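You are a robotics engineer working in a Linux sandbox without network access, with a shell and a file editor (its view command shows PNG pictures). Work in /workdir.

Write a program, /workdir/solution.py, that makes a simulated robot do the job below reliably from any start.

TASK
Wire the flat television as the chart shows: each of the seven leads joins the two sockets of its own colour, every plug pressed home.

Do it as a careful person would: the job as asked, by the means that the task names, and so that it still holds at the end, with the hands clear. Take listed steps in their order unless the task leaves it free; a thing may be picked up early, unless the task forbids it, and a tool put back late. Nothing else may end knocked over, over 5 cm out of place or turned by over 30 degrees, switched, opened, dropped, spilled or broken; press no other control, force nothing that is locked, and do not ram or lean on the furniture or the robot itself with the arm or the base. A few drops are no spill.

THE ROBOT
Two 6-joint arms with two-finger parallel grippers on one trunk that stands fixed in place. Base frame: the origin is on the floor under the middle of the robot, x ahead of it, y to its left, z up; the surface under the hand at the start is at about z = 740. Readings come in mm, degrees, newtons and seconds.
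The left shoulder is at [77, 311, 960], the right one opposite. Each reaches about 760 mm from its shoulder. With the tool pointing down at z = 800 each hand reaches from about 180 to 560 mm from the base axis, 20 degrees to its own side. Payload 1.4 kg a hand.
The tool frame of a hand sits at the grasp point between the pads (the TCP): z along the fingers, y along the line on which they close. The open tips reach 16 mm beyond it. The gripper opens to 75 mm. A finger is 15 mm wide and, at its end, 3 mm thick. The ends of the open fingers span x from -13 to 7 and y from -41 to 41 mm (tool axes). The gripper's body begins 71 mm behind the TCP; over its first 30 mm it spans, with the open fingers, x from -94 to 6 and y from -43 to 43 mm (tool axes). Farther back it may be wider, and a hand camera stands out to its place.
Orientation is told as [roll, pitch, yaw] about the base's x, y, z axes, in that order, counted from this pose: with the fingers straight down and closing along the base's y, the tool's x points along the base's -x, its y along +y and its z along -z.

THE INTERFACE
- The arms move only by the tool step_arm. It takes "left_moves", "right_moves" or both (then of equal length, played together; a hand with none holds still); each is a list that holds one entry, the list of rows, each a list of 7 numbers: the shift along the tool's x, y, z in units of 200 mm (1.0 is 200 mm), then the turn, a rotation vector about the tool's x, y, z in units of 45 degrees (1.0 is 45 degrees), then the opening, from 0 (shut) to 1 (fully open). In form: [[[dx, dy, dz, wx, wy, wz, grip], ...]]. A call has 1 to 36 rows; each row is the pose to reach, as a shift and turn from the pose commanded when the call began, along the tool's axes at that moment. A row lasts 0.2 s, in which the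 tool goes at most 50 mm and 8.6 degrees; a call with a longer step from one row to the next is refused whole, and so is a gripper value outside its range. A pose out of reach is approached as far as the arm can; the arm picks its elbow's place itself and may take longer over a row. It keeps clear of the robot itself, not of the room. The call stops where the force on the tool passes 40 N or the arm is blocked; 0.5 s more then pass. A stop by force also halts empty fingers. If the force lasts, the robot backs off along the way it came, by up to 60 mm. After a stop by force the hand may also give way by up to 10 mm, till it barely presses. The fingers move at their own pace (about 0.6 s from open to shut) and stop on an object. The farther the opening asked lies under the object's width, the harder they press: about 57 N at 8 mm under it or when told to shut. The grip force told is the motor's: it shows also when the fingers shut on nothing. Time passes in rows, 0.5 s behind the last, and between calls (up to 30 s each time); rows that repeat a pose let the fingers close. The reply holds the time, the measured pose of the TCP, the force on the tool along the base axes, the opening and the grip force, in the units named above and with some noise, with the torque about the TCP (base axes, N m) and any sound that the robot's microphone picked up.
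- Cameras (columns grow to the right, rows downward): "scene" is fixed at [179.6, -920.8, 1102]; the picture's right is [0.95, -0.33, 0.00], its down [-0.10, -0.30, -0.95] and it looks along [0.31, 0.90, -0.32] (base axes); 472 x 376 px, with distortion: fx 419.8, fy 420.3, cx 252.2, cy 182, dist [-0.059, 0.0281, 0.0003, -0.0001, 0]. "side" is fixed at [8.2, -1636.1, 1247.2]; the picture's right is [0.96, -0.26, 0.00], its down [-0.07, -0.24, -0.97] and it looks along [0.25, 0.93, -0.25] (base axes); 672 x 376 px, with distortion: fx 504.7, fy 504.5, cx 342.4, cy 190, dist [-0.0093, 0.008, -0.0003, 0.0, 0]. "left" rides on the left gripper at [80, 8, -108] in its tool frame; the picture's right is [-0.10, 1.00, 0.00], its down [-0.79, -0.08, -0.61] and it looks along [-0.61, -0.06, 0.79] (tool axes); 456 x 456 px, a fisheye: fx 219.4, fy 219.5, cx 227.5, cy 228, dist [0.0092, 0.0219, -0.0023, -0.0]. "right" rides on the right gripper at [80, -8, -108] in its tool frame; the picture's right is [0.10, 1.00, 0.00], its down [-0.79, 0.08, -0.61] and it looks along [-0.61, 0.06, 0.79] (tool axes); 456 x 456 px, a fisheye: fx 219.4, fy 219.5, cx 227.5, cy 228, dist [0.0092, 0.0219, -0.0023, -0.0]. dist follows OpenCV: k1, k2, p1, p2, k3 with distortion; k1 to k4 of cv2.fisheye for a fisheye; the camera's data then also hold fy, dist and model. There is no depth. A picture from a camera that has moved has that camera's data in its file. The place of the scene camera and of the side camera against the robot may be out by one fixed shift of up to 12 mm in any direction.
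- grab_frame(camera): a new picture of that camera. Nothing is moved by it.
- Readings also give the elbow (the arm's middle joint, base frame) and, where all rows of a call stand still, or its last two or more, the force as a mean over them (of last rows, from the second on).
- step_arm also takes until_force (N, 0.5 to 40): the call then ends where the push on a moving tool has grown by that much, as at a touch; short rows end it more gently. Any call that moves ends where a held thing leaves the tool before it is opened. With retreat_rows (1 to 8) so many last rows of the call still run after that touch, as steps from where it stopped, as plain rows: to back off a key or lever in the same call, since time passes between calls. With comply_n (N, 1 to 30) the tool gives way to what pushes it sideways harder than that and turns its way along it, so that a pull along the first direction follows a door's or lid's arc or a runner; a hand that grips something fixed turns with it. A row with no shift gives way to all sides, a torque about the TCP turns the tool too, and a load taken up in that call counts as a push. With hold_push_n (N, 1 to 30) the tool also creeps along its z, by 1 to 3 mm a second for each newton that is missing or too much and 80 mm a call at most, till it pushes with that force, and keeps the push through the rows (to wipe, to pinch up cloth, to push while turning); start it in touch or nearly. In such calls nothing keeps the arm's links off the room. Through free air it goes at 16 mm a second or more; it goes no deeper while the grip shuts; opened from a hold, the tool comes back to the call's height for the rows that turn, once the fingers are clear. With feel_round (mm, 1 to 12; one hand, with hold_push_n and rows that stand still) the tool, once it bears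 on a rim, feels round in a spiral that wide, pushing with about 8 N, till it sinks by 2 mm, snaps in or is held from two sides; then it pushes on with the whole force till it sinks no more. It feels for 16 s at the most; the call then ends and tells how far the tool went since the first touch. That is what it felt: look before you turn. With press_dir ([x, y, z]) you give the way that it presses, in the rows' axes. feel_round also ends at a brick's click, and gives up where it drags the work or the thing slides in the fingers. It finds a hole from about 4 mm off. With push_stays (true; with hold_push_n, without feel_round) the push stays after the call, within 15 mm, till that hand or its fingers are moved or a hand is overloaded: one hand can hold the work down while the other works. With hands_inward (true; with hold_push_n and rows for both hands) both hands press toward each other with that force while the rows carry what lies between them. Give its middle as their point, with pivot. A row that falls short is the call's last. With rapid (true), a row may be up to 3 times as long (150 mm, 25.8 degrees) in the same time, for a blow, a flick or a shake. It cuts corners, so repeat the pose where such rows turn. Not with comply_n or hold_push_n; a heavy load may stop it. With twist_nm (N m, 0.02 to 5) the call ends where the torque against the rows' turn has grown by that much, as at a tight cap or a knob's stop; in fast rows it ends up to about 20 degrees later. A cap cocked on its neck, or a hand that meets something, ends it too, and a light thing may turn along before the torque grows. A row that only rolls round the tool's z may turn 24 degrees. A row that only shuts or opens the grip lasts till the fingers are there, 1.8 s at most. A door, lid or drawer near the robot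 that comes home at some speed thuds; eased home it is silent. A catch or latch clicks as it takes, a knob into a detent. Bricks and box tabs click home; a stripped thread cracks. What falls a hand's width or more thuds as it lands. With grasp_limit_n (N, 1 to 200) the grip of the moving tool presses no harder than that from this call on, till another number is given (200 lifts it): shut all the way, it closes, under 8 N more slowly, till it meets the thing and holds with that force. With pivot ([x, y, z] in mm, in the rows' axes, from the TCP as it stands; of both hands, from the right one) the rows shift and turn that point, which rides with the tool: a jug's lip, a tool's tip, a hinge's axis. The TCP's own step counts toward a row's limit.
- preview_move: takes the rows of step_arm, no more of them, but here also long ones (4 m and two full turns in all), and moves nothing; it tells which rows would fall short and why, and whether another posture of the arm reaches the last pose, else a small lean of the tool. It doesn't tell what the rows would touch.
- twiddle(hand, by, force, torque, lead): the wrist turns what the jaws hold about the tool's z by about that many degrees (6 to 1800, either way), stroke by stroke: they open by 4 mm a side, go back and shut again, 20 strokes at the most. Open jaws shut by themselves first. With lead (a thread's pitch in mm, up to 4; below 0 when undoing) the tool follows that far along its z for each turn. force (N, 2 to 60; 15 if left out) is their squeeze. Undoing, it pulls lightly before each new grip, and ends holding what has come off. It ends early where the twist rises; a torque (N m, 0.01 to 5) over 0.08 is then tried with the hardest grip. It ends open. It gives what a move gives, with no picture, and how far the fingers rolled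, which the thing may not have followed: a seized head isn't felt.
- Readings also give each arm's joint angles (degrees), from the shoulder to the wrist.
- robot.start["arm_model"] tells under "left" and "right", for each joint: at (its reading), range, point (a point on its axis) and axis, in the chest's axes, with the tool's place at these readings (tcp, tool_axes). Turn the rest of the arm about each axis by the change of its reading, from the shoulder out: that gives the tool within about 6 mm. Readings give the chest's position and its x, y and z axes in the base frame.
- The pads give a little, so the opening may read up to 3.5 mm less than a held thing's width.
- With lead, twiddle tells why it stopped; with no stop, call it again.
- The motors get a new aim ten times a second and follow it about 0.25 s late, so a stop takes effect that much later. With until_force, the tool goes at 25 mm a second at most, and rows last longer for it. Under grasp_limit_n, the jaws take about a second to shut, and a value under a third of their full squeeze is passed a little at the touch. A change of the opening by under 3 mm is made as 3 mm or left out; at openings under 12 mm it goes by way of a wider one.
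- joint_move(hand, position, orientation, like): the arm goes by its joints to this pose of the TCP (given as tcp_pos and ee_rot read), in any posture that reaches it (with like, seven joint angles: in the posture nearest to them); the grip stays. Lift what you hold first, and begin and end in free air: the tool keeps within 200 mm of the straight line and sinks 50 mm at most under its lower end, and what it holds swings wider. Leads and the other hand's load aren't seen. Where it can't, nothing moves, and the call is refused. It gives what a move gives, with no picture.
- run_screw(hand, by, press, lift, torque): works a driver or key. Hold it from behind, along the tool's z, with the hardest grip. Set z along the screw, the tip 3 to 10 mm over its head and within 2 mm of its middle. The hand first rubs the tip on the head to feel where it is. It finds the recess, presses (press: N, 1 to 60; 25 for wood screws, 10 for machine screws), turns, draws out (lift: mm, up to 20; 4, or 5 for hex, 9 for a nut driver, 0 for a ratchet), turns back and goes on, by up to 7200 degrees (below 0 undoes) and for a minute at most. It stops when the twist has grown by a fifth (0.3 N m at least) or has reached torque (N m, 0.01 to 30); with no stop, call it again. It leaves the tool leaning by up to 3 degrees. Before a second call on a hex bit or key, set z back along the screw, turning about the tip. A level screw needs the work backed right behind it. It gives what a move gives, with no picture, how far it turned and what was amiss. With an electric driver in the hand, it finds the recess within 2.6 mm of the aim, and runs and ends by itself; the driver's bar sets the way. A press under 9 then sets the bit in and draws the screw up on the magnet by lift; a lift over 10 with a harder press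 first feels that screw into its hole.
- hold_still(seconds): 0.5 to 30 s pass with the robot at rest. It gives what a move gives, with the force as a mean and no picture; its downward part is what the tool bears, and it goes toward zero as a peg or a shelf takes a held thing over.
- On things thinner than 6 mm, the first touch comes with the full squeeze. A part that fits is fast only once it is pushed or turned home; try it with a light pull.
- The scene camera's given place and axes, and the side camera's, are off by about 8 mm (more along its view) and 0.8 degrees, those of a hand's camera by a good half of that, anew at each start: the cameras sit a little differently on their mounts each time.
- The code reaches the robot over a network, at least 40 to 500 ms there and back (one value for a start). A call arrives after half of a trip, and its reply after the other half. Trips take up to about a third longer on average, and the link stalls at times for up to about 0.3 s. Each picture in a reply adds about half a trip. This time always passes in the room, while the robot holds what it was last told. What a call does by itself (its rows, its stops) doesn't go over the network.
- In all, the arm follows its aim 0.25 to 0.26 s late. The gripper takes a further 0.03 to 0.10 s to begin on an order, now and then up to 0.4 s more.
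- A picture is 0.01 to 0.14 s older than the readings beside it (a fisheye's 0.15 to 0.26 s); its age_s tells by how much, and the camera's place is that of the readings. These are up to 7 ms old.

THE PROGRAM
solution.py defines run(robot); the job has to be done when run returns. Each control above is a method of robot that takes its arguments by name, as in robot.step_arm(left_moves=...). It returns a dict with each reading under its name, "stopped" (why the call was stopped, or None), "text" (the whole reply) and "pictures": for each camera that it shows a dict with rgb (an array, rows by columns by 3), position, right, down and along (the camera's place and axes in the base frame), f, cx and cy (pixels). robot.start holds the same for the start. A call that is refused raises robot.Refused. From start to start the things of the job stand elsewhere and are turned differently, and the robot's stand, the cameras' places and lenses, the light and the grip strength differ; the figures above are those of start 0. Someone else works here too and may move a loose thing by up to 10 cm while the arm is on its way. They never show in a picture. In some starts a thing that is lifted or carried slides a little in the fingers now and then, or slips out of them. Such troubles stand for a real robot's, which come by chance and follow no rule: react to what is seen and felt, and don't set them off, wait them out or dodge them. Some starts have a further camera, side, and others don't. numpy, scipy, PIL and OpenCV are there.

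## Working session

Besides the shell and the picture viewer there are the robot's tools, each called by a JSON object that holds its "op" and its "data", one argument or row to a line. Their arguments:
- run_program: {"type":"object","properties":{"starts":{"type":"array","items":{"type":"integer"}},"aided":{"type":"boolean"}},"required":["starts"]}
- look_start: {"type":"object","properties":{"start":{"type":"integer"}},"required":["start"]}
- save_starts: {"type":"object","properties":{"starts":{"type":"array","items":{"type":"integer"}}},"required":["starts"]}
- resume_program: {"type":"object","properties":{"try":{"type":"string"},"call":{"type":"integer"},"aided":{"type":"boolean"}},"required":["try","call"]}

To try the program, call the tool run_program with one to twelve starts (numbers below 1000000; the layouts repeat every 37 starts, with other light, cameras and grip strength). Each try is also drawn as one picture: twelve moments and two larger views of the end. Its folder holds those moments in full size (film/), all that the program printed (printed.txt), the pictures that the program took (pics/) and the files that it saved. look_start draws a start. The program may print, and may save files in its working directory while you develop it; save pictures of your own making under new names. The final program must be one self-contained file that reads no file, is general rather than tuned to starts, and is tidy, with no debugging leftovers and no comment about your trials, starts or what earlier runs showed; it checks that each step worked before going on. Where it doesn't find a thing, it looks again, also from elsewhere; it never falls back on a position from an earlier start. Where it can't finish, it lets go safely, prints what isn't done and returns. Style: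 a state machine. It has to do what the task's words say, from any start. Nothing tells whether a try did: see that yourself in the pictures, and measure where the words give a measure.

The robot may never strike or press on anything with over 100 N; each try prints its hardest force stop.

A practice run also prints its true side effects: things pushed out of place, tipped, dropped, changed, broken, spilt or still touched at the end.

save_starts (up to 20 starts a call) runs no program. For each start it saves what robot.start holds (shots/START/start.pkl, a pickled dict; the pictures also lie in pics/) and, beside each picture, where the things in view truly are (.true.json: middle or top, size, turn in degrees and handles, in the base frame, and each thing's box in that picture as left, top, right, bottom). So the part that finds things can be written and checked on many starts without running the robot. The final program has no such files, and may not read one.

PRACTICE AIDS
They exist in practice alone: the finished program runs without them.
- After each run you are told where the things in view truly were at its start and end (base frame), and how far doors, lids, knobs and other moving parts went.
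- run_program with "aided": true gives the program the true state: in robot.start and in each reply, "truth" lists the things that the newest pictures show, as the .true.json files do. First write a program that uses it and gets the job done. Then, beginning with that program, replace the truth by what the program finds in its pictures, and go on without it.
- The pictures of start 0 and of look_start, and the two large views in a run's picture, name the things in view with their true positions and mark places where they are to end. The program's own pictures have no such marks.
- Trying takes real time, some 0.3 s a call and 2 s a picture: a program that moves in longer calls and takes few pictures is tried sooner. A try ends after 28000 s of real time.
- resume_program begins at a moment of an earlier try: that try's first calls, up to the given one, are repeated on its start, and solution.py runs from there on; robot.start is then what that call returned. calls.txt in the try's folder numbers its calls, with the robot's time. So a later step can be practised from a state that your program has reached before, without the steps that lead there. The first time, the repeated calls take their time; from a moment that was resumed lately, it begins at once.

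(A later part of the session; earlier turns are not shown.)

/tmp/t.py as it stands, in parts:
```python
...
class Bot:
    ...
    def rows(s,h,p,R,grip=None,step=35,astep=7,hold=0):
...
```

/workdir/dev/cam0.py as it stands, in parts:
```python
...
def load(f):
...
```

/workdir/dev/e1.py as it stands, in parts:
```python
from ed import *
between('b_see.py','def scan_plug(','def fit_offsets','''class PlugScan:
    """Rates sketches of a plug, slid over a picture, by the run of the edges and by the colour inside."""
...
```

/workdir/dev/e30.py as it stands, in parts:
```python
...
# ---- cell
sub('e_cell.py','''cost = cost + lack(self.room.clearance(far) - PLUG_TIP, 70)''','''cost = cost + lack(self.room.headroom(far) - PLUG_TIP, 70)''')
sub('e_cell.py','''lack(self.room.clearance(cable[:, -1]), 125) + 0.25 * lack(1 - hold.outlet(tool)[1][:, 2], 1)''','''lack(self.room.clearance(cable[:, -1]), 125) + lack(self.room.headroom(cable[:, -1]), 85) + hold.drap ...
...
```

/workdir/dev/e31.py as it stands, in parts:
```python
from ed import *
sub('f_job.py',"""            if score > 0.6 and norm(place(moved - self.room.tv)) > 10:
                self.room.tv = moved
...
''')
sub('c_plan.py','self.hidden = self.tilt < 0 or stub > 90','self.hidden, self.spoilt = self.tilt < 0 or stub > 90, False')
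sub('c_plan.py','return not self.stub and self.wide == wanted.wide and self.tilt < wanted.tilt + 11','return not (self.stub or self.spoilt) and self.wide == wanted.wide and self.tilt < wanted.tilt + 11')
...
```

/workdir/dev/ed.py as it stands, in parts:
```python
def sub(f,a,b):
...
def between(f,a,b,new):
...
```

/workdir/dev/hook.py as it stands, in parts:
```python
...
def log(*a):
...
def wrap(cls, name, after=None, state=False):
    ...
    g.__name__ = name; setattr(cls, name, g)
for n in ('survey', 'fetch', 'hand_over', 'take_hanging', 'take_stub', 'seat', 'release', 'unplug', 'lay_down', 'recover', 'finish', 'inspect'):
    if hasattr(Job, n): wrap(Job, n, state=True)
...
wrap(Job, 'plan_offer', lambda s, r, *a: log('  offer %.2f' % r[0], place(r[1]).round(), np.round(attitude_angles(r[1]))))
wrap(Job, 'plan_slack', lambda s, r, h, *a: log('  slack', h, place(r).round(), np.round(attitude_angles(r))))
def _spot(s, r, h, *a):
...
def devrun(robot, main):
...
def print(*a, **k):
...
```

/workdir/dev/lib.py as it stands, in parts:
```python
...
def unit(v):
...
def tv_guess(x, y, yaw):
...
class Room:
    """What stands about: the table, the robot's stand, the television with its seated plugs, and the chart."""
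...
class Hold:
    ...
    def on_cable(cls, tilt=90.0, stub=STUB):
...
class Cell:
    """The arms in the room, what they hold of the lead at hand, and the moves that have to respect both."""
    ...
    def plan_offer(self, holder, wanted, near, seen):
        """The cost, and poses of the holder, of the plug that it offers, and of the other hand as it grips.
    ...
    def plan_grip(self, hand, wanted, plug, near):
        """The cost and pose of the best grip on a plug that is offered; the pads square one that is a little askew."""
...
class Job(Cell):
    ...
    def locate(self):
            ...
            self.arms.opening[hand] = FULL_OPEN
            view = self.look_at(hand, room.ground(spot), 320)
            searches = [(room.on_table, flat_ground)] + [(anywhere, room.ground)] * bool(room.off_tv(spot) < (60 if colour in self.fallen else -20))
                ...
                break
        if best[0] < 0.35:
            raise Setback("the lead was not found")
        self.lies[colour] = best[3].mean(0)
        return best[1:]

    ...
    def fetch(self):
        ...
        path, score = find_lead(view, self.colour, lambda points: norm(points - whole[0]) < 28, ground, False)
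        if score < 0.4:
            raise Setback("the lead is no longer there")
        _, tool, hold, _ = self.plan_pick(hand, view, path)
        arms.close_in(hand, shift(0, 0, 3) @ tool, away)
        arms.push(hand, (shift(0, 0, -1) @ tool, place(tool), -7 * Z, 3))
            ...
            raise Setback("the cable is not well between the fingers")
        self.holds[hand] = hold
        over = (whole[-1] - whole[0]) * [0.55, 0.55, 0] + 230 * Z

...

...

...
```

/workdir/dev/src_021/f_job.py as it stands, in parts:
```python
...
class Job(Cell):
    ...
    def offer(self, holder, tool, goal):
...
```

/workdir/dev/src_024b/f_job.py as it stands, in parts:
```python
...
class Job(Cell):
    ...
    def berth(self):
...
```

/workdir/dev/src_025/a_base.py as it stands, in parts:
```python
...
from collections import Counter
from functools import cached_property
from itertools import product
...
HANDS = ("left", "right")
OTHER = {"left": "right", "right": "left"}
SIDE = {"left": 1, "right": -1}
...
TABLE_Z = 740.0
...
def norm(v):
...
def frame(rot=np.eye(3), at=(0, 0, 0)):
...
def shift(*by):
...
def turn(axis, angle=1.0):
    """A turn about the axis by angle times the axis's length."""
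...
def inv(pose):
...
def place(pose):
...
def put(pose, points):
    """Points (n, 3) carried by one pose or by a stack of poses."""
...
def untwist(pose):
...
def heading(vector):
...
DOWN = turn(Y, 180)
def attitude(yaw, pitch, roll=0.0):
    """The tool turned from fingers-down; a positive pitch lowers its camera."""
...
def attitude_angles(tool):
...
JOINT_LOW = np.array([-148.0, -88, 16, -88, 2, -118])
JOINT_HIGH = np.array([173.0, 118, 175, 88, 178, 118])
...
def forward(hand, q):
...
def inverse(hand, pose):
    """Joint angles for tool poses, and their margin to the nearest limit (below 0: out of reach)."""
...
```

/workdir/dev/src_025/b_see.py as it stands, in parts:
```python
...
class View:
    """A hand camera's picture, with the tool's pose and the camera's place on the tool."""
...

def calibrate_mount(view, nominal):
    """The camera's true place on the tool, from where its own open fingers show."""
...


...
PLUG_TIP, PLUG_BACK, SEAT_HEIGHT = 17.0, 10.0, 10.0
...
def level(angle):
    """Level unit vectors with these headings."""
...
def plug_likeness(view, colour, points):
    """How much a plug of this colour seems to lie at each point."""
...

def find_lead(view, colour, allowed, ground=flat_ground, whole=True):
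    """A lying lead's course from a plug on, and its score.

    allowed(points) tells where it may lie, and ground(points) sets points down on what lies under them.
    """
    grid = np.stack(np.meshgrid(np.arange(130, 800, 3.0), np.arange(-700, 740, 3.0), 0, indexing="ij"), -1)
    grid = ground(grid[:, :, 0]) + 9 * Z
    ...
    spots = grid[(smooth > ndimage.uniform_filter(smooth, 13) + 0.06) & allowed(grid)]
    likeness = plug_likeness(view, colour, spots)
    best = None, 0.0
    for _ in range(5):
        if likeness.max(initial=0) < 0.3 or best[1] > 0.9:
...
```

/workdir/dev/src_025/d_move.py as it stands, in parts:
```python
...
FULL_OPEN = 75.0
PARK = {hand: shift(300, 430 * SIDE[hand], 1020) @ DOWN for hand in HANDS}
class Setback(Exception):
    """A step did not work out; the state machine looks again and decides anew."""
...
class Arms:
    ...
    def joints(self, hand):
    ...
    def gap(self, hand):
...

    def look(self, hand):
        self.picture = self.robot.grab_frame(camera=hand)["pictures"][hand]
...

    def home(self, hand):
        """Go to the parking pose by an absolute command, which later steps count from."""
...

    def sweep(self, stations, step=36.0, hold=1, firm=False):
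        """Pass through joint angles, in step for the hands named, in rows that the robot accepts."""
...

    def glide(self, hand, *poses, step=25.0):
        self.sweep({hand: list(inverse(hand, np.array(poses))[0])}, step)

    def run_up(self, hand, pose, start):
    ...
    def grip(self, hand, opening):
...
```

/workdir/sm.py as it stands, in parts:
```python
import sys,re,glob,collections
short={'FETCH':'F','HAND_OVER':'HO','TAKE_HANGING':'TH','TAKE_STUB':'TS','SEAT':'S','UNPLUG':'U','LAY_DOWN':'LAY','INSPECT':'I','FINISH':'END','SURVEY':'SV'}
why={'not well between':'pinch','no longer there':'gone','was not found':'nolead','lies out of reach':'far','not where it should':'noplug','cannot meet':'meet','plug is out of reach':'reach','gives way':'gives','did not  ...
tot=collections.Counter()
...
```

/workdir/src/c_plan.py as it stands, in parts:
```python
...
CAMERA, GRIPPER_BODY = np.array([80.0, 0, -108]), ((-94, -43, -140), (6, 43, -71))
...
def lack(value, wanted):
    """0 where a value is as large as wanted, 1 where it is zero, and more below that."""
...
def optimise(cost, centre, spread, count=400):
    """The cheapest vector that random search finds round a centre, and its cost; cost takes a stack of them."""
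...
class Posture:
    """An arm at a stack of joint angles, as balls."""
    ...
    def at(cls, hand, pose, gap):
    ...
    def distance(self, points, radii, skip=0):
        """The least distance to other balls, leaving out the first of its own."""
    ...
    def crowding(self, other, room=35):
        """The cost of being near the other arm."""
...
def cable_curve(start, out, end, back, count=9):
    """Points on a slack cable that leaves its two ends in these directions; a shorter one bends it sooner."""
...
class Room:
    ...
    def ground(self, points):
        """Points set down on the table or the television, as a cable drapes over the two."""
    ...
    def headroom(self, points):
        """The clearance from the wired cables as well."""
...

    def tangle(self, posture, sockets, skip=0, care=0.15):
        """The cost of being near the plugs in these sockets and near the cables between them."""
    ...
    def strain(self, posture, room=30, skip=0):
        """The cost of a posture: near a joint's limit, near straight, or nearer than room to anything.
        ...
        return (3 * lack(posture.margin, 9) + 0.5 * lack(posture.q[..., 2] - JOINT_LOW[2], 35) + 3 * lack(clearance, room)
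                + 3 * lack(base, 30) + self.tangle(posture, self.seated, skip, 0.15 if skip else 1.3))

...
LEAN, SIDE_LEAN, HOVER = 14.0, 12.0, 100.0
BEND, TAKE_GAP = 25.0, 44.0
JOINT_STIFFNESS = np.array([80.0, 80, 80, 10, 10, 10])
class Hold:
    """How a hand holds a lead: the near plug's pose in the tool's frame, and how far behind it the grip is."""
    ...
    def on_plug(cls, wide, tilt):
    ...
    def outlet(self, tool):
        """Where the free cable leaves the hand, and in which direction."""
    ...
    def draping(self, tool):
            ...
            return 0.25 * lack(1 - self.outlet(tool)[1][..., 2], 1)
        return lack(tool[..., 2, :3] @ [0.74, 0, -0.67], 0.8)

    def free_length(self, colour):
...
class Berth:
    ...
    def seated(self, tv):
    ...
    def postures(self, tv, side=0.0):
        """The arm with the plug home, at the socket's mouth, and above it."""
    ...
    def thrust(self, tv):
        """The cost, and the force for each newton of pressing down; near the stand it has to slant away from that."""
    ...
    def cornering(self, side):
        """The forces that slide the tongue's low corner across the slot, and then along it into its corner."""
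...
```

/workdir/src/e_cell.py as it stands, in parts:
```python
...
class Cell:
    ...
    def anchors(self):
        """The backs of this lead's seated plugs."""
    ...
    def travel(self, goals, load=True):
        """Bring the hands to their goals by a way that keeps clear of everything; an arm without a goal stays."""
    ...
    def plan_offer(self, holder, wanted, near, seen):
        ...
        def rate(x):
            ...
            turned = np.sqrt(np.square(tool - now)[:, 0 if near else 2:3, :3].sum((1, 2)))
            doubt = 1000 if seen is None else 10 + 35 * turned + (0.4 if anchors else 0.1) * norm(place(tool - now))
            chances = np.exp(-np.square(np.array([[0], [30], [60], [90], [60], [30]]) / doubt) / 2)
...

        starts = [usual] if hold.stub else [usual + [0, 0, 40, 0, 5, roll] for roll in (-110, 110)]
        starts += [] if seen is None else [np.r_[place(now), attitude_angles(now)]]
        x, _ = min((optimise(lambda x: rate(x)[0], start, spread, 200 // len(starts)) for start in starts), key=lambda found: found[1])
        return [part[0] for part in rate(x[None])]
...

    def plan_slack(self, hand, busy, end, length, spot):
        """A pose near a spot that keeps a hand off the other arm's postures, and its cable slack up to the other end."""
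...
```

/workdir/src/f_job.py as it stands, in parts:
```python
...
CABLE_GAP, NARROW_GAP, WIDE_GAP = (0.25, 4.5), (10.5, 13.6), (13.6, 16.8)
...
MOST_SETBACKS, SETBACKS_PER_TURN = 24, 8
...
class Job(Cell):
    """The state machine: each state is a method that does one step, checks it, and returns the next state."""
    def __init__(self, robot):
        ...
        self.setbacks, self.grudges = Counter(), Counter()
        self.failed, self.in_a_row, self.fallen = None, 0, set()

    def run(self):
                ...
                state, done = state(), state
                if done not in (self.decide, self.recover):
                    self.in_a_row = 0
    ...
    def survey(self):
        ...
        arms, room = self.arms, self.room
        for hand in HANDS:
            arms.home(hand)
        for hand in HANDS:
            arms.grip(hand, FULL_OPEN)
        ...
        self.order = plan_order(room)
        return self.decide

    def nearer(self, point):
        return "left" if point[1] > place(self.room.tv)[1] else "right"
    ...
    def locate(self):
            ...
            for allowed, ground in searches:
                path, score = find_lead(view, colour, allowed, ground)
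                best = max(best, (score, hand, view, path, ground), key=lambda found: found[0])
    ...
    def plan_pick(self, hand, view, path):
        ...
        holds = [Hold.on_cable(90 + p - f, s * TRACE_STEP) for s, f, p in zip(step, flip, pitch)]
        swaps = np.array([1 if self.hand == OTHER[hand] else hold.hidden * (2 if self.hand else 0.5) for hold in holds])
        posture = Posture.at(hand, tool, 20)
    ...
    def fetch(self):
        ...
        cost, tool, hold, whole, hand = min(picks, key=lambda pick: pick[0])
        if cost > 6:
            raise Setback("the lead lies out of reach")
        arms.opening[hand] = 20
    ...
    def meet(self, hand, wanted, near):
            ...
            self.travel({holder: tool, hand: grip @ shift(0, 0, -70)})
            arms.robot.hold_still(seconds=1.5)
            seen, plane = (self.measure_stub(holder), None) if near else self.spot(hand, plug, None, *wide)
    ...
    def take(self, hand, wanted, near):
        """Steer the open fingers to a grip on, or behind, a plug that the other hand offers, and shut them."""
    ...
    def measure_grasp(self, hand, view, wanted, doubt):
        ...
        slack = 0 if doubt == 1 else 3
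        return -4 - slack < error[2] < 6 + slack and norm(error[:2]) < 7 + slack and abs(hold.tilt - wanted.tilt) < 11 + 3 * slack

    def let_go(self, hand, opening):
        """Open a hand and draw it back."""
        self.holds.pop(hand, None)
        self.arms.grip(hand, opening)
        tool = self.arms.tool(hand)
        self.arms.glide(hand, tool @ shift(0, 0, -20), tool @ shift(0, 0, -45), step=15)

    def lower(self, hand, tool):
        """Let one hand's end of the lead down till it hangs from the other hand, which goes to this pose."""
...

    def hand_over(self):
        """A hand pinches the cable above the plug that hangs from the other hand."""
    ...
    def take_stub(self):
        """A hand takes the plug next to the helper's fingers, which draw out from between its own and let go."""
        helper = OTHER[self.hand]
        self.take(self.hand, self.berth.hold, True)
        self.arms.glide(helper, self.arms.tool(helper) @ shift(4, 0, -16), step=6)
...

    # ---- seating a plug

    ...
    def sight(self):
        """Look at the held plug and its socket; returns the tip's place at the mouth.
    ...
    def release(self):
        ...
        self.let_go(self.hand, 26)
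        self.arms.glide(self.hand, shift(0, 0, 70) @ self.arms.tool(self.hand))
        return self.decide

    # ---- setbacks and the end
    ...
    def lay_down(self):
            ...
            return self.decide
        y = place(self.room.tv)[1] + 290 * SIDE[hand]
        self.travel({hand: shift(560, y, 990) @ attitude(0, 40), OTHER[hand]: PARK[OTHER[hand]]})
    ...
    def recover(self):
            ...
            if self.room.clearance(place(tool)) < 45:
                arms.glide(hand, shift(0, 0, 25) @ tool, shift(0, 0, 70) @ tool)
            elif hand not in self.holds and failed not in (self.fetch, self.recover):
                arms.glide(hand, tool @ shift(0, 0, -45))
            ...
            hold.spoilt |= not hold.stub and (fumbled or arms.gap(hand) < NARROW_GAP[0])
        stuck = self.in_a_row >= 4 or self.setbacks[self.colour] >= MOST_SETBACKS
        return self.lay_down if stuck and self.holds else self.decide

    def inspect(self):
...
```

```bash
cd /workdir && python - <<'E'
import pickle
d=pickle.load(open('shots/0/start.pkl','rb')); print([k for k in d if 'joint' in k])
E
cd dev && python - <<'E'
from ed import *
# ---- arms
between('d_move.py','    def look(self, hand):','    def calibrate','''    def call(self, control, **arguments):
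        """Use one of the robot's controls, and note the sounds that its reply tells of."""
        reply = getattr(self.robot, control)(**arguments)
        lines = [line for line in reply["text"].split("\\n") if "heard" in line]
        self.heard.update(sound for line in lines for sound in ("snap", "pop") if sound in line)
        return reply

    def look(self, hand):
        self.picture = self.call("grab_frame", camera=hand)["pictures"][hand]
        return View(self.picture, self.tool(hand), self.mount[hand], self.gap(hand), self.balance[hand])

''')
between('d_move.py','    def home(self, hand):','    def sweep','''    def jump(self, hand, pose):
        """Go to a pose, as the readings count it, by an absolute command, which later steps count from."""
        angles = Rotation.from_matrix((pose @ DOWN)[:3, :3]).as_euler("xyz", degrees=True)
        self.reading = self.call("joint_move", hand=hand, position=place(pose).tolist(), orientation=angles.tolist(),
                                 like=list(self.reading[hand + "_joint angles"]))
        self.aim[hand] = inverse(hand, pose)[0] + self.offset[hand]

    def stay(self, hand):
        """Tell an arm to stay where it has got to, since a move that was cut short leaves its aim unknown."""
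        self.aim[hand] = self.joints(hand)
        with suppress(self.robot.Refused):
            self.jump(hand, forward(hand, np.clip(self.joints(hand) - self.offset[hand], JOINT_LOW + 2, JOINT_HIGH - 2)))

    def play(self, rows, firm=False):
        """Send rows of joint aims, equally many for each hand named; a firm move may be cut short."""
        for first in range(0, len(next(iter(rows.values()))), 36):
            moves, last = {}, {}
            for hand, aims in rows.items():
                aims = np.clip(aims[first:first + 36] - self.offset[hand], JOINT_LOW + 1, JOINT_HIGH - 1)
                steps = inv(forward(hand, self.aim[hand] - self.offset[hand])) @ forward(hand, aims)
                moves[hand + "_moves"] = [[[*map(float, untwist(step) / ([200] * 3 + [45] * 3)),
                                            self.opening[hand] / FULL_OPEN] for step in steps]]
                last[hand] = aims[-1] + self.offset[hand]
            self.reading = self.call("step_arm", **moves)
            self.aim.update(last)
            stopped = self.reading["stopped"] or "hand out of reach" in self.reading["text"] and "out of reach"
            if stopped:
                for hand in rows:
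                    self.stay(hand)
                if firm and "left the tool" not in stopped and "other arm" not in stopped:
                    return
                raise Setback(f"a move was stopped ({stopped})")

''')
sub('d_move.py','''    def glide(self, hand, *poses, step=25.0):
        self.sweep({hand: list(inverse(hand, np.array(poses))[0])}, step)
''','''    def glide(self, hand, *poses, step=25.0):
        self.sweep({hand: list(inverse(hand, np.array(poses))[0])}, step, firm=True)
''')
sub('a_base.py','from functools','from contextlib import suppress\nfrom functools')
sub('f_job.py','            arms.home(hand)\n','            arms.jump(hand, PARK[hand])\n')
sub('f_job.py','arms.robot.hold_still(seconds=1.5)','arms.call("hold_still", seconds=1.5)')

# ---- planning
sub('c_plan.py','''        return lack(tool[..., 2, :3] @ [0.74, 0, -0.67], 0.8)''','''        return lack(tool[..., 2, :3] @ [0.74, 0, -0.67], 0.8) + 0.6 * np.square(tool[..., 2, 1])''')
between('e_cell.py','    def plan_slack','','''    def plan_stretch(self, hand, tool, near):
        """A pose in which a hand's cable runs straight to the other hand at this pose, and the cable's direction.

        The hand holds the plug next to the other's fingers, or the far end, which had best be below them.
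        """
        hold, other, now = self.holds[hand], self.holds[OTHER[hand]], self.arms.joints(hand)
        keeper, start = Posture.at(OTHER[hand], tool, 2), other.outlet(tool)[0]
        length = other.stub - PLUG_BACK - 2 if near else hold.free_length(self.colour) - max(other.stub - PLUG_BACK, 0) - 15
        straight, spread = frame((tool @ other.plug if near else DOWN)[:3, :3], start), np.array([1, 1, 0.25, 0.25, 3]) * (12 if near else 40)

        def rate(x):
            line = straight @ turn(x[:, :3] * [1, 1, 0])
            plug = line @ shift(0, 0, length) @ turn(x[:, 2:] * [1, 1, 0]) @ turn(Z, x[:, 4]) @ shift(0, 0, max(hold.stub, PLUG_BACK))
            pose, way = plug @ inv(hold.plug), line[:, :3, 2]
            slack, taut, free = (Posture.at(hand, moved, 26) for moved in (pose, shift(PULL * way) @ pose, pose @ shift(0, 0, -45)))
            cost = sum(self.room.strain(posture) + keeper.crowding(posture, 6 if near else 35) for posture in (slack, taut, free))
            cost += lack(self.room.headroom(place(plug)), 60) + 0.04 * np.square(x[:, :4] / spread[:4]).sum(-1)
            if not near:
                cost += lack(keeper.distance(put(line, np.outer((0.3, 0.5, 0.7), length * Z)), 2), 10)
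            return cost + np.square((slack.q - now) / (100 if near else 500)).sum(-1), pose, way

        starts = np.outer(range(0, 360, 90), np.eye(5)[4])
        x, _ = min((optimise(lambda x: rate(x)[0], start, spread, 120) for start in starts), key=lambda found: found[1])
        return [part[0] for part in rate(x[None])[1:]]

    def plan_escort(self, berth, sides):
        """The pose in which the helper keeps its end of the lead slack while the other hand seats its plug."""
        helper, tv = OTHER[berth.hand], self.room.tv
        busy = [berth.postures(tv, lean).q for lean in sides] + [berth.aims(tv, np.outer((12, 30), berth.thrust(tv)[1])).q]
        busy += [berth.aims(tv, berth.cornering(np.sign(lean)), LEAN, lean).q for lean in sides]
        busy, hold = Posture(berth.hand, np.vstack(busy)[:, None], 22), self.holds[helper]
        back = place(berth.seated(tv)) + PLUG_BACK * Z
        usual, spread = np.r_[back + [0, 80 * SIDE[helper], 110], -75 * SIDE[helper], 60, 0], np.array([55, 55, 30, 35, 22, 45.0])

        def cost(x):
            tool = shift(x[:, :3]) @ attitude(*x[:, 3:].T)
            posture, cable = Posture.at(helper, tool, self.arms.opening[helper]), cable_curve(*hold.outlet(tool), back, Z)
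            spare = hold.free_length(self.colour) - norm(np.diff(cable, axis=-2)).sum(-1)
            return (self.room.strain(posture) + posture.crowding(busy, 50).max(0) + 2 * lack(spare + 5, 20)
                    + lack(self.room.headroom(place(hold.near(tool))), 60) + 0.02 * np.square((x - usual) / spread).sum(-1))

        x, _ = optimise(cost, usual, spread)
        return shift(x[:3]) @ attitude(*x[3:])


''')
sub('c_plan.py','BEND, TAKE_GAP = 25.0, 44.0','BEND, TAKE_GAP, PULL = 25.0, 44.0, 32.0')
sub('e_cell.py','''        starts = [usual] if hold.stub else [usual + [0, 0, 40, 0, 5, roll] for roll in (-110, 110)]
        starts += [] if seen is None else [np.r_[place(now), attitude_angles(now)]]
''','''        starts = [usual] + [np.r_[place(now), attitude_angles(now)]] * (seen is not None)
        if not hold.stub:
            starts = starts[1:] or [usual + [0, 0, 40, 0, pitch, roll] for pitch, roll in ((5, -140), (5, 140), (-55, 0))]
''')
sub('e_cell.py','''            doubt = 1000''','''            if seen is not None and not hold.stub:
                cost += np.square((offer.q - self.arms.joints(holder)) / 200).sum(-1) + 0.5 * np.square(turned)
            doubt = 1000''')

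# ---- job
between('f_job.py','    def lower(self, hand, tool):','    def hand_over','''    def lower(self, hand, tool, near=False):
        """Pull the cable straight between a hand and the other, which goes to this pose, and leave it to that one."""
        pose, way = self.plan_stretch(hand, tool, near)
        if not near:
            self.travel({OTHER[hand]: tool, hand: pose})
        self.arms.glide(hand, pose, shift((PULL - 10 * near) * way) @ pose, pose, step=10)
        self.let_go(hand, TAKE_GAP)
        self.setbacks[self.colour] += 0.5

    def straighten(self):
        """Take a plug that was offered too askew by a flat grip, pull the kinks out of its cable, and let go again."""
        near = self.failed == self.take_stub
        self.take(self.hand, Hold.on_plug(False, 78), near)
        self.lower(self.hand, self.arms.tool(OTHER[self.hand]), near)
        return self.decide

''')
between('f_job.py','''        helper = OTHER[self.hand]
        self.take(self.hand, self.berth.hold, True)''','    # ---- seating','''        arms, helper = self.arms, OTHER[self.hand]
        self.take(self.hand, self.berth.hold, True)
        tool = arms.tool(helper)
        for back in (18, 30, 42):
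            arms.glide(helper, tool @ shift(back ** 2 / 80, 0, -back), step=6)
            arms.grip(helper, 13)
            if arms.gap(helper) > 9.5:
                break
            arms.grip(helper, 0)
        self.let_go(helper, 13)
        return self.decide

''')
sub('f_job.py','''        self.holds.pop(hand, None)
        self.arms.grip(hand, opening)
''','''        self.holds.pop(hand, None)
        if self.arms.opening[hand] != opening:
            self.arms.grip(hand, opening)
''')
sub('f_job.py','''        self.arms.glide(self.hand, shift(0, 0, 70) @ self.arms.tool(self.hand))
        return self.decide
''','''        self.rise(self.hand)
        return self.decide

    def rise(self, hand):
        """Lift a hand out from among the cables; where one holds it back, go down again and try from a little aside."""
        arms = self.arms
        low = shift(0, 0, 15) @ arms.tool(hand)
        for aside in 45 * level(heading(low[:3, 2]) + np.array([0, 0, 90, -90, 180])) * [[0], [1], [1], [1], [1]]:
            foot = shift(aside) @ low
            top = shift(0, 0, 60) @ foot
            arms.glide(hand, foot, top)
            if norm(put(arms.tool(hand), [0 * Z, CAMERA]) - put(top, [0 * Z, CAMERA])).max() < 28 or inverse(hand, top)[1] < 0:
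                break
            arms.glide(hand, foot, low)
''')
sub('f_job.py','''                arms.glide(hand, shift(0, 0, 25) @ tool, shift(0, 0, 70) @ tool)
''','''                self.rise(hand)
''')
sub('f_job.py','-4 - slack < error[2]','-5.5 - slack < error[2]')
sub('f_job.py','if done not in (self.decide, self.recover):','if done not in (self.decide, self.recover, self.straighten):')
sub('f_job.py','''        for hand in HANDS:
            tool = arms.tool(hand)
            if hand in self.holds and arms.gap(hand) < CABLE_GAP[0]:''','''        if failed in (self.take_stub, self.straighten) and len(self.holds) == 2 and min(map(arms.gap, HANDS)) > CABLE_GAP[0]:
            self.let_go(self.hand, TAKE_GAP)
        for hand in HANDS:
            tool = arms.tool(hand)
            if hand in self.holds and arms.gap(hand) < CABLE_GAP[0]:''')
sub('f_job.py','''        stuck = self.in_a_row >= 4 or self.setbacks[self.colour] >= MOST_SETBACKS
        return self.lay_down if stuck and self.holds else self.decide
''','''        if self.holds and (self.in_a_row >= (6 if self.anchors() else 4) or self.setbacks[self.colour] >= MOST_SETBACKS):
            return self.lay_down
        askew = failed == self.take_stub and self.in_a_row % 2 or failed == self.take_hanging and self.in_a_row == 2
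        return self.straighten if askew and list(self.holds) == [OTHER[self.hand]] else self.decide
''')
between('f_job.py','''        y = place(self.room.tv)[1] + 290 * SIDE[hand]''','        return self.decide\n\n    def recover','''        x, y, _ = place(self.room.tv)
        end, way = np.array([max(x - 50, 300), y + 285 * SIDE[hand], TABLE_Z]), level(35 * SIDE[hand])
        course = [shift(end + out * way + up * Z) @ attitude(heading(way), pitch)
                  for out, up, pitch in ((220, 250, 45), (220, 190, 40), (140, 120, 25), (65, 60, 8), (0, 25, 0))]
        self.travel({hand: course[0], OTHER[hand]: PARK[OTHER[hand]]})
        self.arms.glide(hand, *course[1:])
        self.let_go(hand, 26)
        self.lies[self.colour] = end + 80 * way
''')
sub('f_job.py','hold.hidden * (2 if self.hand else 0.5)','hold.hidden * (2 if self.hand else 1.5)')
# decoys and reach
sub('b_see.py','def find_lead(view, colour, allowed, ground=flat_ground, whole=True):','def find_lead(view, colour, allowed, ground=flat_ground, whole=True, decoys=()):')
sub('b_see.py','''    allowed(points) tells where it may lie, and ground(points) sets points down on what lies under them.
''','''    allowed(points) tells where it may lie, and ground(points) sets points down on what lies under them.
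    It starts within an arm's reach, and not at one of the decoys, which proved to be something else.
''')
sub('b_see.py','''    likeness = plug_likeness(view, colour, spots)
    best = None, 0.0
''','''    likeness = plug_likeness(view, colour, spots) * (np.hypot(spots[:, 0] - 60, np.abs(spots[:, 1]) - 300) < 590)
    for decoy in decoys:
        likeness = likeness * (norm(spots - decoy) > 25)
    best = None, 0.0
''')
sub('f_job.py','path, score = find_lead(view, colour, allowed, ground)','path, score = find_lead(view, colour, allowed, ground, True, self.decoys[-3:] * bool(self.in_a_row))')
sub('f_job.py','''        if cost > 6:
            raise''','''        self.decoys.append(whole[0])
        if cost > 6:
            raise''')
sub('f_job.py','self.failed, self.in_a_row, self.fallen = None, 0, set()','self.failed, self.in_a_row, self.fallen, self.decoys = None, 0, set(), []')
E
cd ..; grep -n "def level" -A4 src/b_see.py
```

```text
['left_joint angles', 'right_joint angles']
505:def level(angle):
506-    """Level unit vectors with these headings."""
507-    angle = np.radians(angle)
508-    return np.stack([np.cos(angle), np.sin(angle), np.zeros_like(angle)], -1)
509-
```

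```bash
cd /workdir/dev && python - <<'E'
from ed import *
sub('f_job.py','True, self.decoys[-3:] * bool(self.in_a_row))','True, self.decoys)')
sub('f_job.py','''        self.decoys.append(whole[0])
        if cost > 6:
''','''        if cost > 6:
            self.decoys += [whole[0], whole[-1]]
''')
sub('f_job.py','''        if score < 0.4:
            raise Setback("the lead is no longer there")
''','''        if score < 0.4:
            self.decoys.append(whole[0])
            raise Setback("the lead is no longer there")
''')
sub('f_job.py','''        if best[0] < 0.35:
            raise''','''        if best[0] < 0.35:
            self.decoys.clear()
            raise''')
sub('f_job.py','''        self.holds[hand] = hold
        over =''','''        self.holds[hand], self.decoys = hold, []
        over =''')
E
cat u.py; cd ..; cat build.sh; cat > dev/ts.py <<'E'
from u import *
class FA:
    def __init__(s): s.t={}; s.opening={h:2 for h in HANDS}
    def tool(s,h): return s.t[h]
    def joints(s,h): return inverse(h,s.t[h])[0]
import lib
T=pickle.load(open('tvs.pkl','rb'))
c=Cell.__new__(Cell); c.arms=FA()
_o=lib.optimise; last=[]
def op(*a):
    r=_o(*a); last.append(r); return r
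lib.optimise=op
def A(t): return np.r_[place(t),attitude_angles(t)].astype(int)
for k in map(int,sys.argv[1:]):
  for P in HANDS:
   for wide in (False,True):
    c.room=Room(); c.room.tv=tv_guess(*T[k]); c.colour='green'; w=Hold.on_plug(wide,52); Tk=OTHER[P]
    hold=Hold.on_cable(90-180*wide); c.holds={P:hold}; c.arms.t=dict(PARK)
    cost,tool,plug,pose=c.plan_offer(P,w,False,None); c.arms.t={P:tool,Tk:pose}; c.holds[Tk]=w
    cost2,tool2,plug2,pose2=c.plan_offer(Tk,w,False,None)
    last.clear(); t0=time.process_time(); s,way=c.plan_stretch(P,tool2,False); x,cs=min(last,key=lambda r:r[1]); t0=time.process_time()-t0
    c.arms.t={Tk:tool2,P:pose2@shift(0,0,-70)}; del c.holds[P]
    g=''.join(str(int(min(c.plan_grip(P,w,plug2@turn(Z,r),False)[0]*5,9))) for r in range(0,180,20))
    print(k,P[0],'hid' if wide else 'vis',f'{cost:.2f}',A(tool),'|',f'{cost2:.2f}',A(tool2),'up',tool2[2,:3].round(1),g,f'| {cs:.2f}',A(s),'dip',round(np.degrees(np.arcsin(-way[2]))),x[2:4].round(),f'{t0:.1f}s')
E
./build.sh && cd dev && python ts.py 0 2 14
```

```text
import sys,pickle,json,glob,os,time; sys.path.insert(0,'/workdir/dev')
from lib import *
np.set_printoptions(precision=2,suppress=True,linewidth=220)
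def tool_of(r,h): return frame(Rotation.from_euler('xyz',r[h+'_ee_rot'],degrees=True).as_matrix(),r[h+'_tcp_pos'])@DOWN
def cam_of(p):
    u,_,v=np.linalg.svd(np.array([p['right'],p['down'],p['along']],float).T); return frame(u@v,p['position'])
def start(s): return pickle.load(open(f'/workdir/shots/{s}/start.pkl','rb'))
def nominal(h):
    s=SIDE[h]; u,_,v=np.linalg.svd(np.array([[-.0975*s,.995,0],[-.787,-.077*s,-.612],[-.609,-.06*s,.791]]).T); return frame(u@v,[80,8*s,-108])
def crop(v,c,r,sc,pts=(),gain=150):
    M=np.array([[sc,0,-(c[0]-r)*sc],[0,sc,-(c[1]-r)*sc]],float); im=cv2.warpAffine(v.rgb,M,(int(2*r*sc),)*2,flags=cv2.INTER_CUBIC)
    im=np.clip(im*gain,0,255).astype(np.uint8)[:,:,::-1].copy()
    for uv,col in pts:
        for p in np.atleast_2d(uv)@M[:,:2].T+M[:,2]: cv2.circle(im,(int(p[0]*16),int(p[1]*16)),14,col,-1,cv2.LINE_AA,4)
    return im
def label(im,t):
    for i,l in enumerate(str(t).split('\n')):
        cv2.putText(im,l,(3,13+14*i),0,.45,(0,0,0),3); cv2.putText(im,l,(3,13+14*i),0,.45,(255,255,255),1)
    return im
def sheet(ims,n,f='/workdir/v/a.png'):
    h=max(i.shape[0] for i in ims); w=max(i.shape[1] for i in ims)
    ims=[cv2.copyMakeBorder(i,0,h-i.shape[0],0,w-i.shape[1],cv2.BORDER_CONSTANT) for i in ims]
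    ims+=[ims[0]*0]*(-len(ims)%n); cv2.imwrite(f,np.vstack([np.hstack(ims[i:i+n]) for i in range(0,len(ims),n)]))
def loadpic(f):
    f=f.replace('.png',''); d=json.load(open(f+'.json')); d['rgb']=cv2.imread(f+'.png')[:,:,::-1].copy(); return d
def table_colour(p,tool,h):
    v=View(p,tool,nominal(h),75,np.ones(3)); px=v.rgb[v.free[...,0]>0]; r=px[:,0]/(px[:,1]+1); b=px[:,2]/(px[:,1]+1)
    px=px[(r>.85)&(r<1.1)&(b>.83)&(b<1.08)]; px=px[px[:,1]>np.percentile(px[:,1],60)]; return np.median(px,0)/TABLE_TINT
_m={}
def startview(s,h):
    st=start(s); p=st['pictures'][h]; t=tool_of(st,h); bal=table_colour(p,t,h)
    m,f=calibrate_mount(View(p,t,nominal(h),75,bal),nominal(h)); _m[s,h]=m,bal,f
    return View(p,t,m,75,bal)
def runview(f,s,h,gap=75):
    if (s,h) not in _m: startview(s,h)
    m,bal,_=_m[s,h]; p=loadpic(f); return View(p,cam_of(p)@inv(nominal(h)),m,gap,bal)
#!/bin/bash
cd /workdir; cat src/[a-w]_*.py > dev/lib.py
if [ -z "$1" ]; then cat dev/lib.py src/z_run.py > solution.py; else cat dev/lib.py dev/hook.py $1 > solution.py; fi
python -m py_compile solution.py; python -m pyflakes solution.py 2>/dev/null | head
0 l vis 0.18 [ 346   54 1044  -92   38   25] | 0.71 [ 316  -44 1102   57   29  -70] up [-0.2 -0.5 -0.9] 000001232 | 0.02 [ 333   12  950 -113   72    0] dip 74 [-1. -2.] 0.2s
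0 l hid 0.30 [ 371   47 1049  -79   56 -122] | 0.68 [ 327    3 1105   67   31  -67] up [-0.2 -0.5 -0.9] 010001235 | 0.02 [ 323   51  950 -106   74  173] dip 79 [-5.  1.] 0.2s
0 r vis 0.18 [ 321  -20 1046   97   35  -24] | 0.67 [ 388   65 1092  -67   31   68] up [-0.2  0.5 -0.9] 043110000 | 0.02 [410  12 940 108  74  -3] dip 75 [ 1. -0.] 0.2s
0 r hid 0.20 [ 337   21 1051   86   41  128] | 0.67 [ 407   75 1072  -70   30   66] up [-0.2  0.5 -0.9] 053210000 | 0.02 [428   2 927 104  66 176] dip 67 [ 1. -1.] 0.2s
2 l vis 0.19 [ 331   18 1051  -98   42   21] | 0.56 [ 328  -57 1087   50   29  -55] up [-0.3 -0.4 -0.9] 000001210 | 0.02 [ 325   14  939 -113   74  -10] dip 70 [2. 0.] 0.2s
2 l hid 0.20 [ 342  102 1053  -71   45 -129] | 0.63 [ 398  -64 1061   69   28  -46] up [-0.3 -0.3 -0.9] 000001210 | 0.03 [ 422   -3  912 -104   71 -177] dip 72 [-2.  2.] 0.2s
2 r vis 0.18 [ 338  -18 1044   96   36  -25] | 0.70 [ 316   -4 1084  -63   30   71] up [-0.2  0.5 -0.9] 123210000 | 0.02 [328 -72 936 106  68   0] dip 71 [ 2. -2.] 0.2s
2 r hid 0.21 [ 347 -103 1049   75   30  139] | 0.57 [ 408   -8 1065  -58   27   60] up [-0.2  0.4 -0.9] 001210000 | 0.03 [ 396  -66  913  104   74 -171] dip 74 [ 2. -1.] 0.2s
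14 l vis 0.19 [ 355   60 1044  -93   42   23] | 0.69 [ 433 -121 1092   32   29  -63] up [-0.2 -0.4 -0.9] 000001410 | 0.02 [ 468  -70  940 -108   74    6] dip 73 [-0. -0.] 0.2s
14 l hid 0.20 [ 349   67 1050  -78   42 -128] | 0.55 [ 343 -119 1089   42   28  -65] up [-0.2 -0.4 -0.9] 000001230 | 0.03 [ 366  -70  935 -118   73  179] dip 77 [-3. -1.] 0.2s
14 r vis 0.18 [ 341  -28 1046   97   37  -24] | 0.65 [ 385    1 1088  -64   32   46] up [-0.4  0.4 -0.8] 001100000 | 0.02 [408 -51 935 101  75  -6] dip 75 [ 0. -1.] 0.2s
14 r hid 0.21 [ 362   -3 1066   79   32  136] | 0.66 [ 327   69 1081  -49   26   81] up [-0.1  0.4 -0.9] 023210010 | 0.02 [347  13 929 114  71 179] dip 74 [ 2. -1.] 0.2s/workdir/dev/ts.py:19: UserWarning: Gimbal lock detected. Setting third angle to zero since it is not possible to uniquely determine all angles.
  cost,tool,plug,pose=c.plan_offer(P,w,False,None); c.arms.t={P:tool,Tk:pose}; c.holds[Tk]=w
```

```bash
cd /workdir/dev && cat > tu.py <<'E'
from u import *
import warnings; warnings.simplefilter('ignore')
class FA:
    def __init__(s): s.t={}; s.opening={h:2 for h in HANDS}
    def tool(s,h): return s.t[h]
    def joints(s,h): return inverse(h,s.t[h])[0]
import lib
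T=pickle.load(open('tvs.pkl','rb'))
c=Cell.__new__(Cell); c.arms=FA()
_o=lib.optimise
def A(t): return np.r_[place(t),attitude_angles(t)].astype(int)
for k in map(int,sys.argv[1:]):
  for Tk in ('left',):
    c.room=Room(); c.room.tv=tv_guess(*T[k]); c.colour='green'; w=Hold.on_plug(False,52); P=OTHER[Tk]
    c.holds={Tk:w}; c.arms.t=dict(PARK)
    for up in ((.2,0,-.98),(.5,0,-.86),(.74,0,-.67),(.95,0,-.3),(.6,.6,-.5),(.6,-.6,-.5),(.3,.5,-.8),(.3,-.5,-.8)):
        up=unit(np.array(up))
        Hold.draping=lambda s,tool: 3*np.square(tool[...,2,:3]-up).sum(-1)
        best=[]
        for yaw in (-150,-75,0,75):
            t=turn(Z,yaw)@frame(Rotation.align_vectors([Z],[up])[0].as_matrix())
            def op(cost,centre,spread,n): return _o(cost,np.r_[centre[:3],attitude_angles(t)],spread,80)
            lib.optimise=op
            best.append(c.plan_offer(Tk,w,False,None))
        cost,tool,plug,pose=min(best,key=lambda b:b[0])
        c.arms.t={Tk:tool,P:pose@shift(0,0,-70)}
        g=''.join(str(int(min(c.plan_grip(P,w,plug@turn(Z,r),False)[0]*5,9))) for r in range(0,180,20))
        print(k,up.round(1),f'{cost:.2f}',A(tool),tool[2,:3].round(1),inverse(Tk,tool)[0].round(),g,'plug',place(plug).round())
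E
python tu.py 2
```

```text
2 [ 0.2  0.  -1. ] 1.45 [ 300   -2 1096  -42   27  102] [ 0.1  0.4 -0.9] [ 62.   5.  79.  69.  99. -86.] 963211211 plug [258. -22. 887.]
2 [ 0.5  0.  -0.9] 1.16 [ 353    6 1083    0   34  163] [ 0.6  0.2 -0.8] [  62.   12.   81.   68.  120. -108.] 994322299 plug [318.  -3. 863.]
2 [ 0.7  0.  -0.7] 1.09 [ 328   76 1103  -89   50 -176] [ 0.8 -0.1 -0.6] [ 14.  -3. 102.  64.  42. 109.] 994222399 plug [330. 105. 878.]
2 [ 1.   0.  -0.3] 0.88 [ 347   61 1107  -96   74 -172] [ 1.  -0.1 -0.3] [ 12.   6. 108.  45.  16. 104.] 243223522 plug [353.  77. 879.]
2 [ 0.6  0.6 -0.5] 0.98 [ 335   11 1101  -16   61  135] [ 0.6  0.6 -0.5] [  68.   -7.  116.   22.  133. -105.] 932223999 plug [310.  -4. 879.]
2 [ 0.6 -0.6 -0.5] 1.10 [ 239   18 1080 -111   66 -131] [ 0.6 -0.7 -0.4] [ 28.   3. 108.  54.  24.  57.] 399999222 plug [268.  27. 859.]
2 [ 0.3  0.5 -0.8] 0.78 [ 386    0 1089  -16   32  114] [ 0.2  0.5 -0.8] [ 55.  18.  69.  67. 109. -81.] 139221165 plug [353. -28. 876.]
2 [ 0.3 -0.5 -0.8] 1.18 [ 347   96 1092  -41   32 -121] [ 0.3 -0.5 -0.8] [ 24. -11. 100.  59.  81. 107.] 999996239 plug [350. 139. 879.]
```

```bash
cd /workdir/dev && python - <<'E'
from ed import *
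sub('c_plan.py','0.8) + 0.6 * np.square(tool[..., 2, 1])','0.7) + 0.15 * np.square(tool[..., 2, 1])')
sub('e_cell.py','[usual + [0, 0, 40, 0, pitch, roll] for pitch, roll in ((5, -140), (5, 140), (-55, 0))]','[usual + [0, 0, 45, yaw * side, -5, roll * side] for yaw, roll in ((50, 110), (110, -70))]')
E
cd ..; ./build.sh; cd dev; python ts.py 0 2 14 2>/dev/null | grep vis; for c in 0.3 0.6; do python tr.py $c | awk '{n+=$NF; k+=gsub(/\(/,"(")} END {print n/20, k/20}'; done;  python tr.py 0.5 | head -12
```

```text
0 l vis 0.18 [ 346   54 1044  -92   38   25] | 0.46 [ 339  -85 1071   40   25  -48] up [-0.3 -0.3 -0.9] 000001321 | 0.02 [ 362  -33  919 -117   73    0] dip 76 [-2. -1.] 0.2s
0 r vis 0.18 [ 330  -57 1044   93   36  -25] | 0.39 [ 325   42 1082  -39   26   72] up [-0.1  0.4 -0.9] 012210000 | 0.02 [343 -10 929 113  72   2] dip 76 [ 3. -0.] 0.2s
2 l vis 0.19 [ 320   38 1041 -100   42   18] | 0.50 [ 355  -81 1089   37   27  -67] up [-0.2 -0.4 -0.9] 000001210 | 0.02 [ 371  -33  933 -114   78   -1] dip 78 [0. 0.] 0.2s
2 r vis 0.18 [ 319  -17 1050   97   36  -24] | 0.39 [ 375   19 1077  -50   27   67] up [-0.2  0.4 -0.9] 011210000 | 0.02 [375 -48 928 108  70   5] dip 71 [ 1. -2.] 0.2s
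14 l vis 0.21 [ 380   56 1046  -96   48   34] | 0.37 [ 374  -43 1082   52   26  -69] up [-0.2 -0.4 -0.9] 000001210 | 0.02 [ 415   -2  929 -105   76   11] dip 73 [-1. -0.] 0.2s
14 r vis 0.21 [ 320  -31 1042  102   49  -15] | 0.37 [ 330   78 1081  -50   26   63] up [-0.2  0.4 -0.9] 001210000 | 0.01 [356  29 928 115  74  -2] dip 76 [ 1. -1.] 0.2s
1.8 3.1
2.45 2
0: bl l1wr0+ gr r1+l0- or l1wl0w wh r1+l0-(-8) ye r1+r0+ br r0+l1-(17) re l0-r1w(19) same 2
1: wh r1+l0- re r0+l1- gr l1-r0+(6) or r1+l0- bl r0+l1-(6) ye r1+r0+ br l0-l1-s same 2
2: gr r1+l0- wh r1+l0-(-8) br r0+l1-(17) re r0+l1-(12) bl r0+l1- ye r1+r0+ or l1-l0- same 2
3: re r0+l1- gr r1+l0- wh r1+l0-(-8) bl r0+l1- ye r1+r0+ or l1-l0- br l0-l1-s same 3
4: bl l1wr0+ gr r1+l0- or l1wl0- wh r1+l0-(-8) ye r1+r0+ br r0+l1-(17) re l0-r1w(19) same 2
5: re r0+l1- gr r1+l0- wh r1+l0-(-8) bl r0+l1- ye r1+r0+ or l1-l0- br l0-l1-s same 3
6: or r1wl0- wh r1+l0- gr r0+l1-(6) ye l1-r0+ br r0+l1-(17) re r0+l1-(10) bl r1+l0w(6) same 0
7: re r0+l1- gr r1+l0- wh r1+l0-(-8) bl r0+l1- ye r1+r0+ or l1-l0- br l0-l1-s same 3
8: bl l1wr0w or l1wl0w re r0wl1-(10) gr r1+l0- wh l1-r0w(8) ye r1+l0w br l0-l1- same 2
9: bl l1wr0+ or l1wl0w re r0wl1-(10) wh r1+l0- ye r1+l0-(15) gr l1-r0w(9) br l0-l1-s same 2
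10: bl l1wr0+ or l1wl0- re r0wl1-(10) gr r1+l0- wh r1+l0-(-8) ye l1wr0+(2) br l0-l1- same 2
11: bl r1wr0+ or l1wl0w re l1wr0w gr r1+l0- wh l1-r0w(8) ye r1+r0+ br l0-l1- same 4
```

```bash
cd /workdir/dev && python - <<'E'
from ed import *
between('e_cell.py','    def plan_stretch','    def plan_escort','''    def plan_stretch(self, hand, tool, near):
        """A pose in which a hand's cable runs straight to the other hand at this pose, and the shift that pulls it taut.

        The hand holds the plug next to the other's fingers, or the far end, which had best be below them.
        """
        hold, other, now = self.holds[hand], self.holds[OTHER[hand]], self.arms.joints(hand)
        keeper, (start, out) = Posture.at(OTHER[hand], tool, 2), other.outlet(tool)
        length = other.stub - PLUG_BACK if near else hold.free_length(self.colour) - max(other.stub - PLUG_BACK, 0)
        straight, spread = frame((tool @ other.plug if near else DOWN)[:3, :3], start), np.array([1, 1, 0.25, 0.25, 3]) * (12 if near else 40)

        def rate(x):
            line = straight @ turn(x[:, :3] * [1, 1, 0])
            way = line[:, :3, 2]
            bend = np.arccos(np.clip(way @ out, -1, 1))
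            slack = 2 + (not near) * (10 + 20 * (bend - np.sin(bend)))
            plug = (line @ shift(0, 0, length - slack) @ turn(x[:, 2:] * [1, 1, 0]) @ turn(Z, x[:, 4])
                    @ shift(0, 0, max(hold.stub, PLUG_BACK)))
            pose, pull = plug @ inv(hold.plug), (slack + 16)[:, None] * way
            postures = [Posture.at(hand, moved, 26) for moved in (pose, shift(pull) @ pose, pose @ shift(0, 0, -45))]
            cost = sum(self.room.strain(posture) + keeper.crowding(posture, 6 if near else 35) for posture in postures)
            cost += lack(self.room.headroom(place(plug)), 60) + 0.04 * np.square(x[:, :4] / spread[:4]).sum(-1)
            if not near:
                cost += lack(keeper.distance(put(line, np.outer((0.3, 0.5, 0.7), length * Z)), 2), 10)
            return cost + np.square((postures[0].q - now) / (100 if near else 500)).sum(-1), pose, pull

        starts = np.outer(range(0, 360, 90), np.eye(5)[4])
        x, _ = min((optimise(lambda x: rate(x)[0], start, spread, 120) for start in starts), key=lambda found: found[1])
        return [part[0] for part in rate(x[None])[1:]]

''')
sub('c_plan.py','BEND, TAKE_GAP, PULL = 25.0, 44.0, 32.0','BEND, TAKE_GAP = 25.0, 44.0')
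between('f_job.py','    def lower(self, hand, tool','    def hand_over','''    def lower(self, hand, tool):
        """Let one hand's end of the lead down till it hangs from the other hand, which goes to this pose."""
        self.travel({OTHER[hand]: tool, hand: self.plan_stretch(hand, tool, False)[0]})
        self.let_go(hand, TAKE_GAP)
        self.setbacks[self.colour] += 0.5

    def straighten(self):
        """Take a plug that was offered too askew by a flat grip, pull the kinks out of its cable, and let go again."""
        hand, near = self.hand, self.failed == self.take_stub
        self.take(hand, Hold.on_plug(False, 78), near)
        pose, pull = self.plan_stretch(hand, self.arms.tool(OTHER[hand]), near)
        self.arms.glide(hand, pose, shift(pull) @ pose, pose, step=10)
        self.let_go(hand, TAKE_GAP)
        return self.decide

''')
sub('c_plan.py','skip=0, care=0.15)','skip=0, care=0.3)')
sub('c_plan.py','0.15 if skip else 1.3','0.3 if skip else 1.3')
sub('/workdir/dev/hook.py',"'hand_over', 'take_hanging'","'straighten', 'hand_over', 'take_hanging'")
sub('/workdir/dev/hook.py',"wrap(Job, 'plan_slack', lambda s, r, h, *a: log('  slack', h, place(r).round(), np.round(attitude_angles(r))))",
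"wrap(Job, 'plan_stretch', lambda s, r, h, *a: log('  stretch', h, place(r[0]).round(), np.round(attitude_angles(r[0])), r[1].round()))\nwrap(Job, 'rise', lambda s, r, h: log('  rise lag', norm(put(s.arms.tool(h), [0 * Z, CAMERA]) - put(forward(h, s.arms.aim[h] - s.arms.sag[h]), [0 * Z, CAMERA]))))")
sub('/workdir/sm.py',"'FETCH':'F',","'FETCH':'F','STRAIGHTEN':'STR',")
sub('/workdir/sm.py',"'force':'FORCE'}","'force':'FORCE','(out of reach':'OOR'}")
E
cat > x4.py <<'E'
_po = plan_order
def plan_order(room):
    p = _po(room); log(p, J[0].arms.offset); return p
FAILS = [0]
_enter, _bear = Job.enter, Job.bear
def bear(s, *stages):
    if FAILS[0] not in (2, 3) or len(stages) != 5: return _bear(s, *stages)
    log(' DIAG')
    for st in (stages[:1], stages[1:2], stages[2:4]):
        _bear(s, *st); s.sight()
    return _bear(s, stages[4])
def enter(s, aim, leans):
    r = _enter(s, aim, leans); FAILS[0] = 0 if r else FAILS[0] + 1; return r
Job.enter, Job.bear = enter, bear
def run(robot):
    CAP[0] = 340
    devrun(robot, lambda j: j.run())
E
cd ..; ./build.sh dev/x4.py; cd dev; sed -i 's/np.arcsin(-way\[2\])/np.arcsin(-unit(way)[2])/' ts.py; python ts.py 0 2>/dev/null
```

```text
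0 l vis 0.18 [ 346   54 1044  -92   38   25] | 0.46 [ 339  -85 1071   40   25  -48] up [-0.3 -0.3 -0.9] 000001321 | 0.02 [ 360  -39  945 -117   73    0] dip 76 [-2. -1.] 0.2s
0 l hid 0.21 [ 355   36 1067  -74   34 -136] | 0.41 [ 326  -83 1077   49   25  -60] up [-0.2 -0.4 -0.9] 000001211 | 0.02 [ 343  -35  949 -116   73 -178] dip 75 [-0. -2.] 0.2s
0 r vis 0.18 [ 330  -57 1044   93   36  -25] | 0.39 [ 325   42 1082  -39   26   72] up [-0.1  0.4 -0.9] 012210000 | 0.02 [344   3 952 113  75   0] dip 78 [ 3. -1.] 0.2s
0 r hid 0.22 [ 343    0 1045   94   49  142] | 0.37 [ 373   85 1081  -46   26   68] up [-0.2  0.4 -0.9] 002210000 | 0.02 [ 381   28  951  110   74 -174] dip 73 [-0.  2.] 0.2s
```

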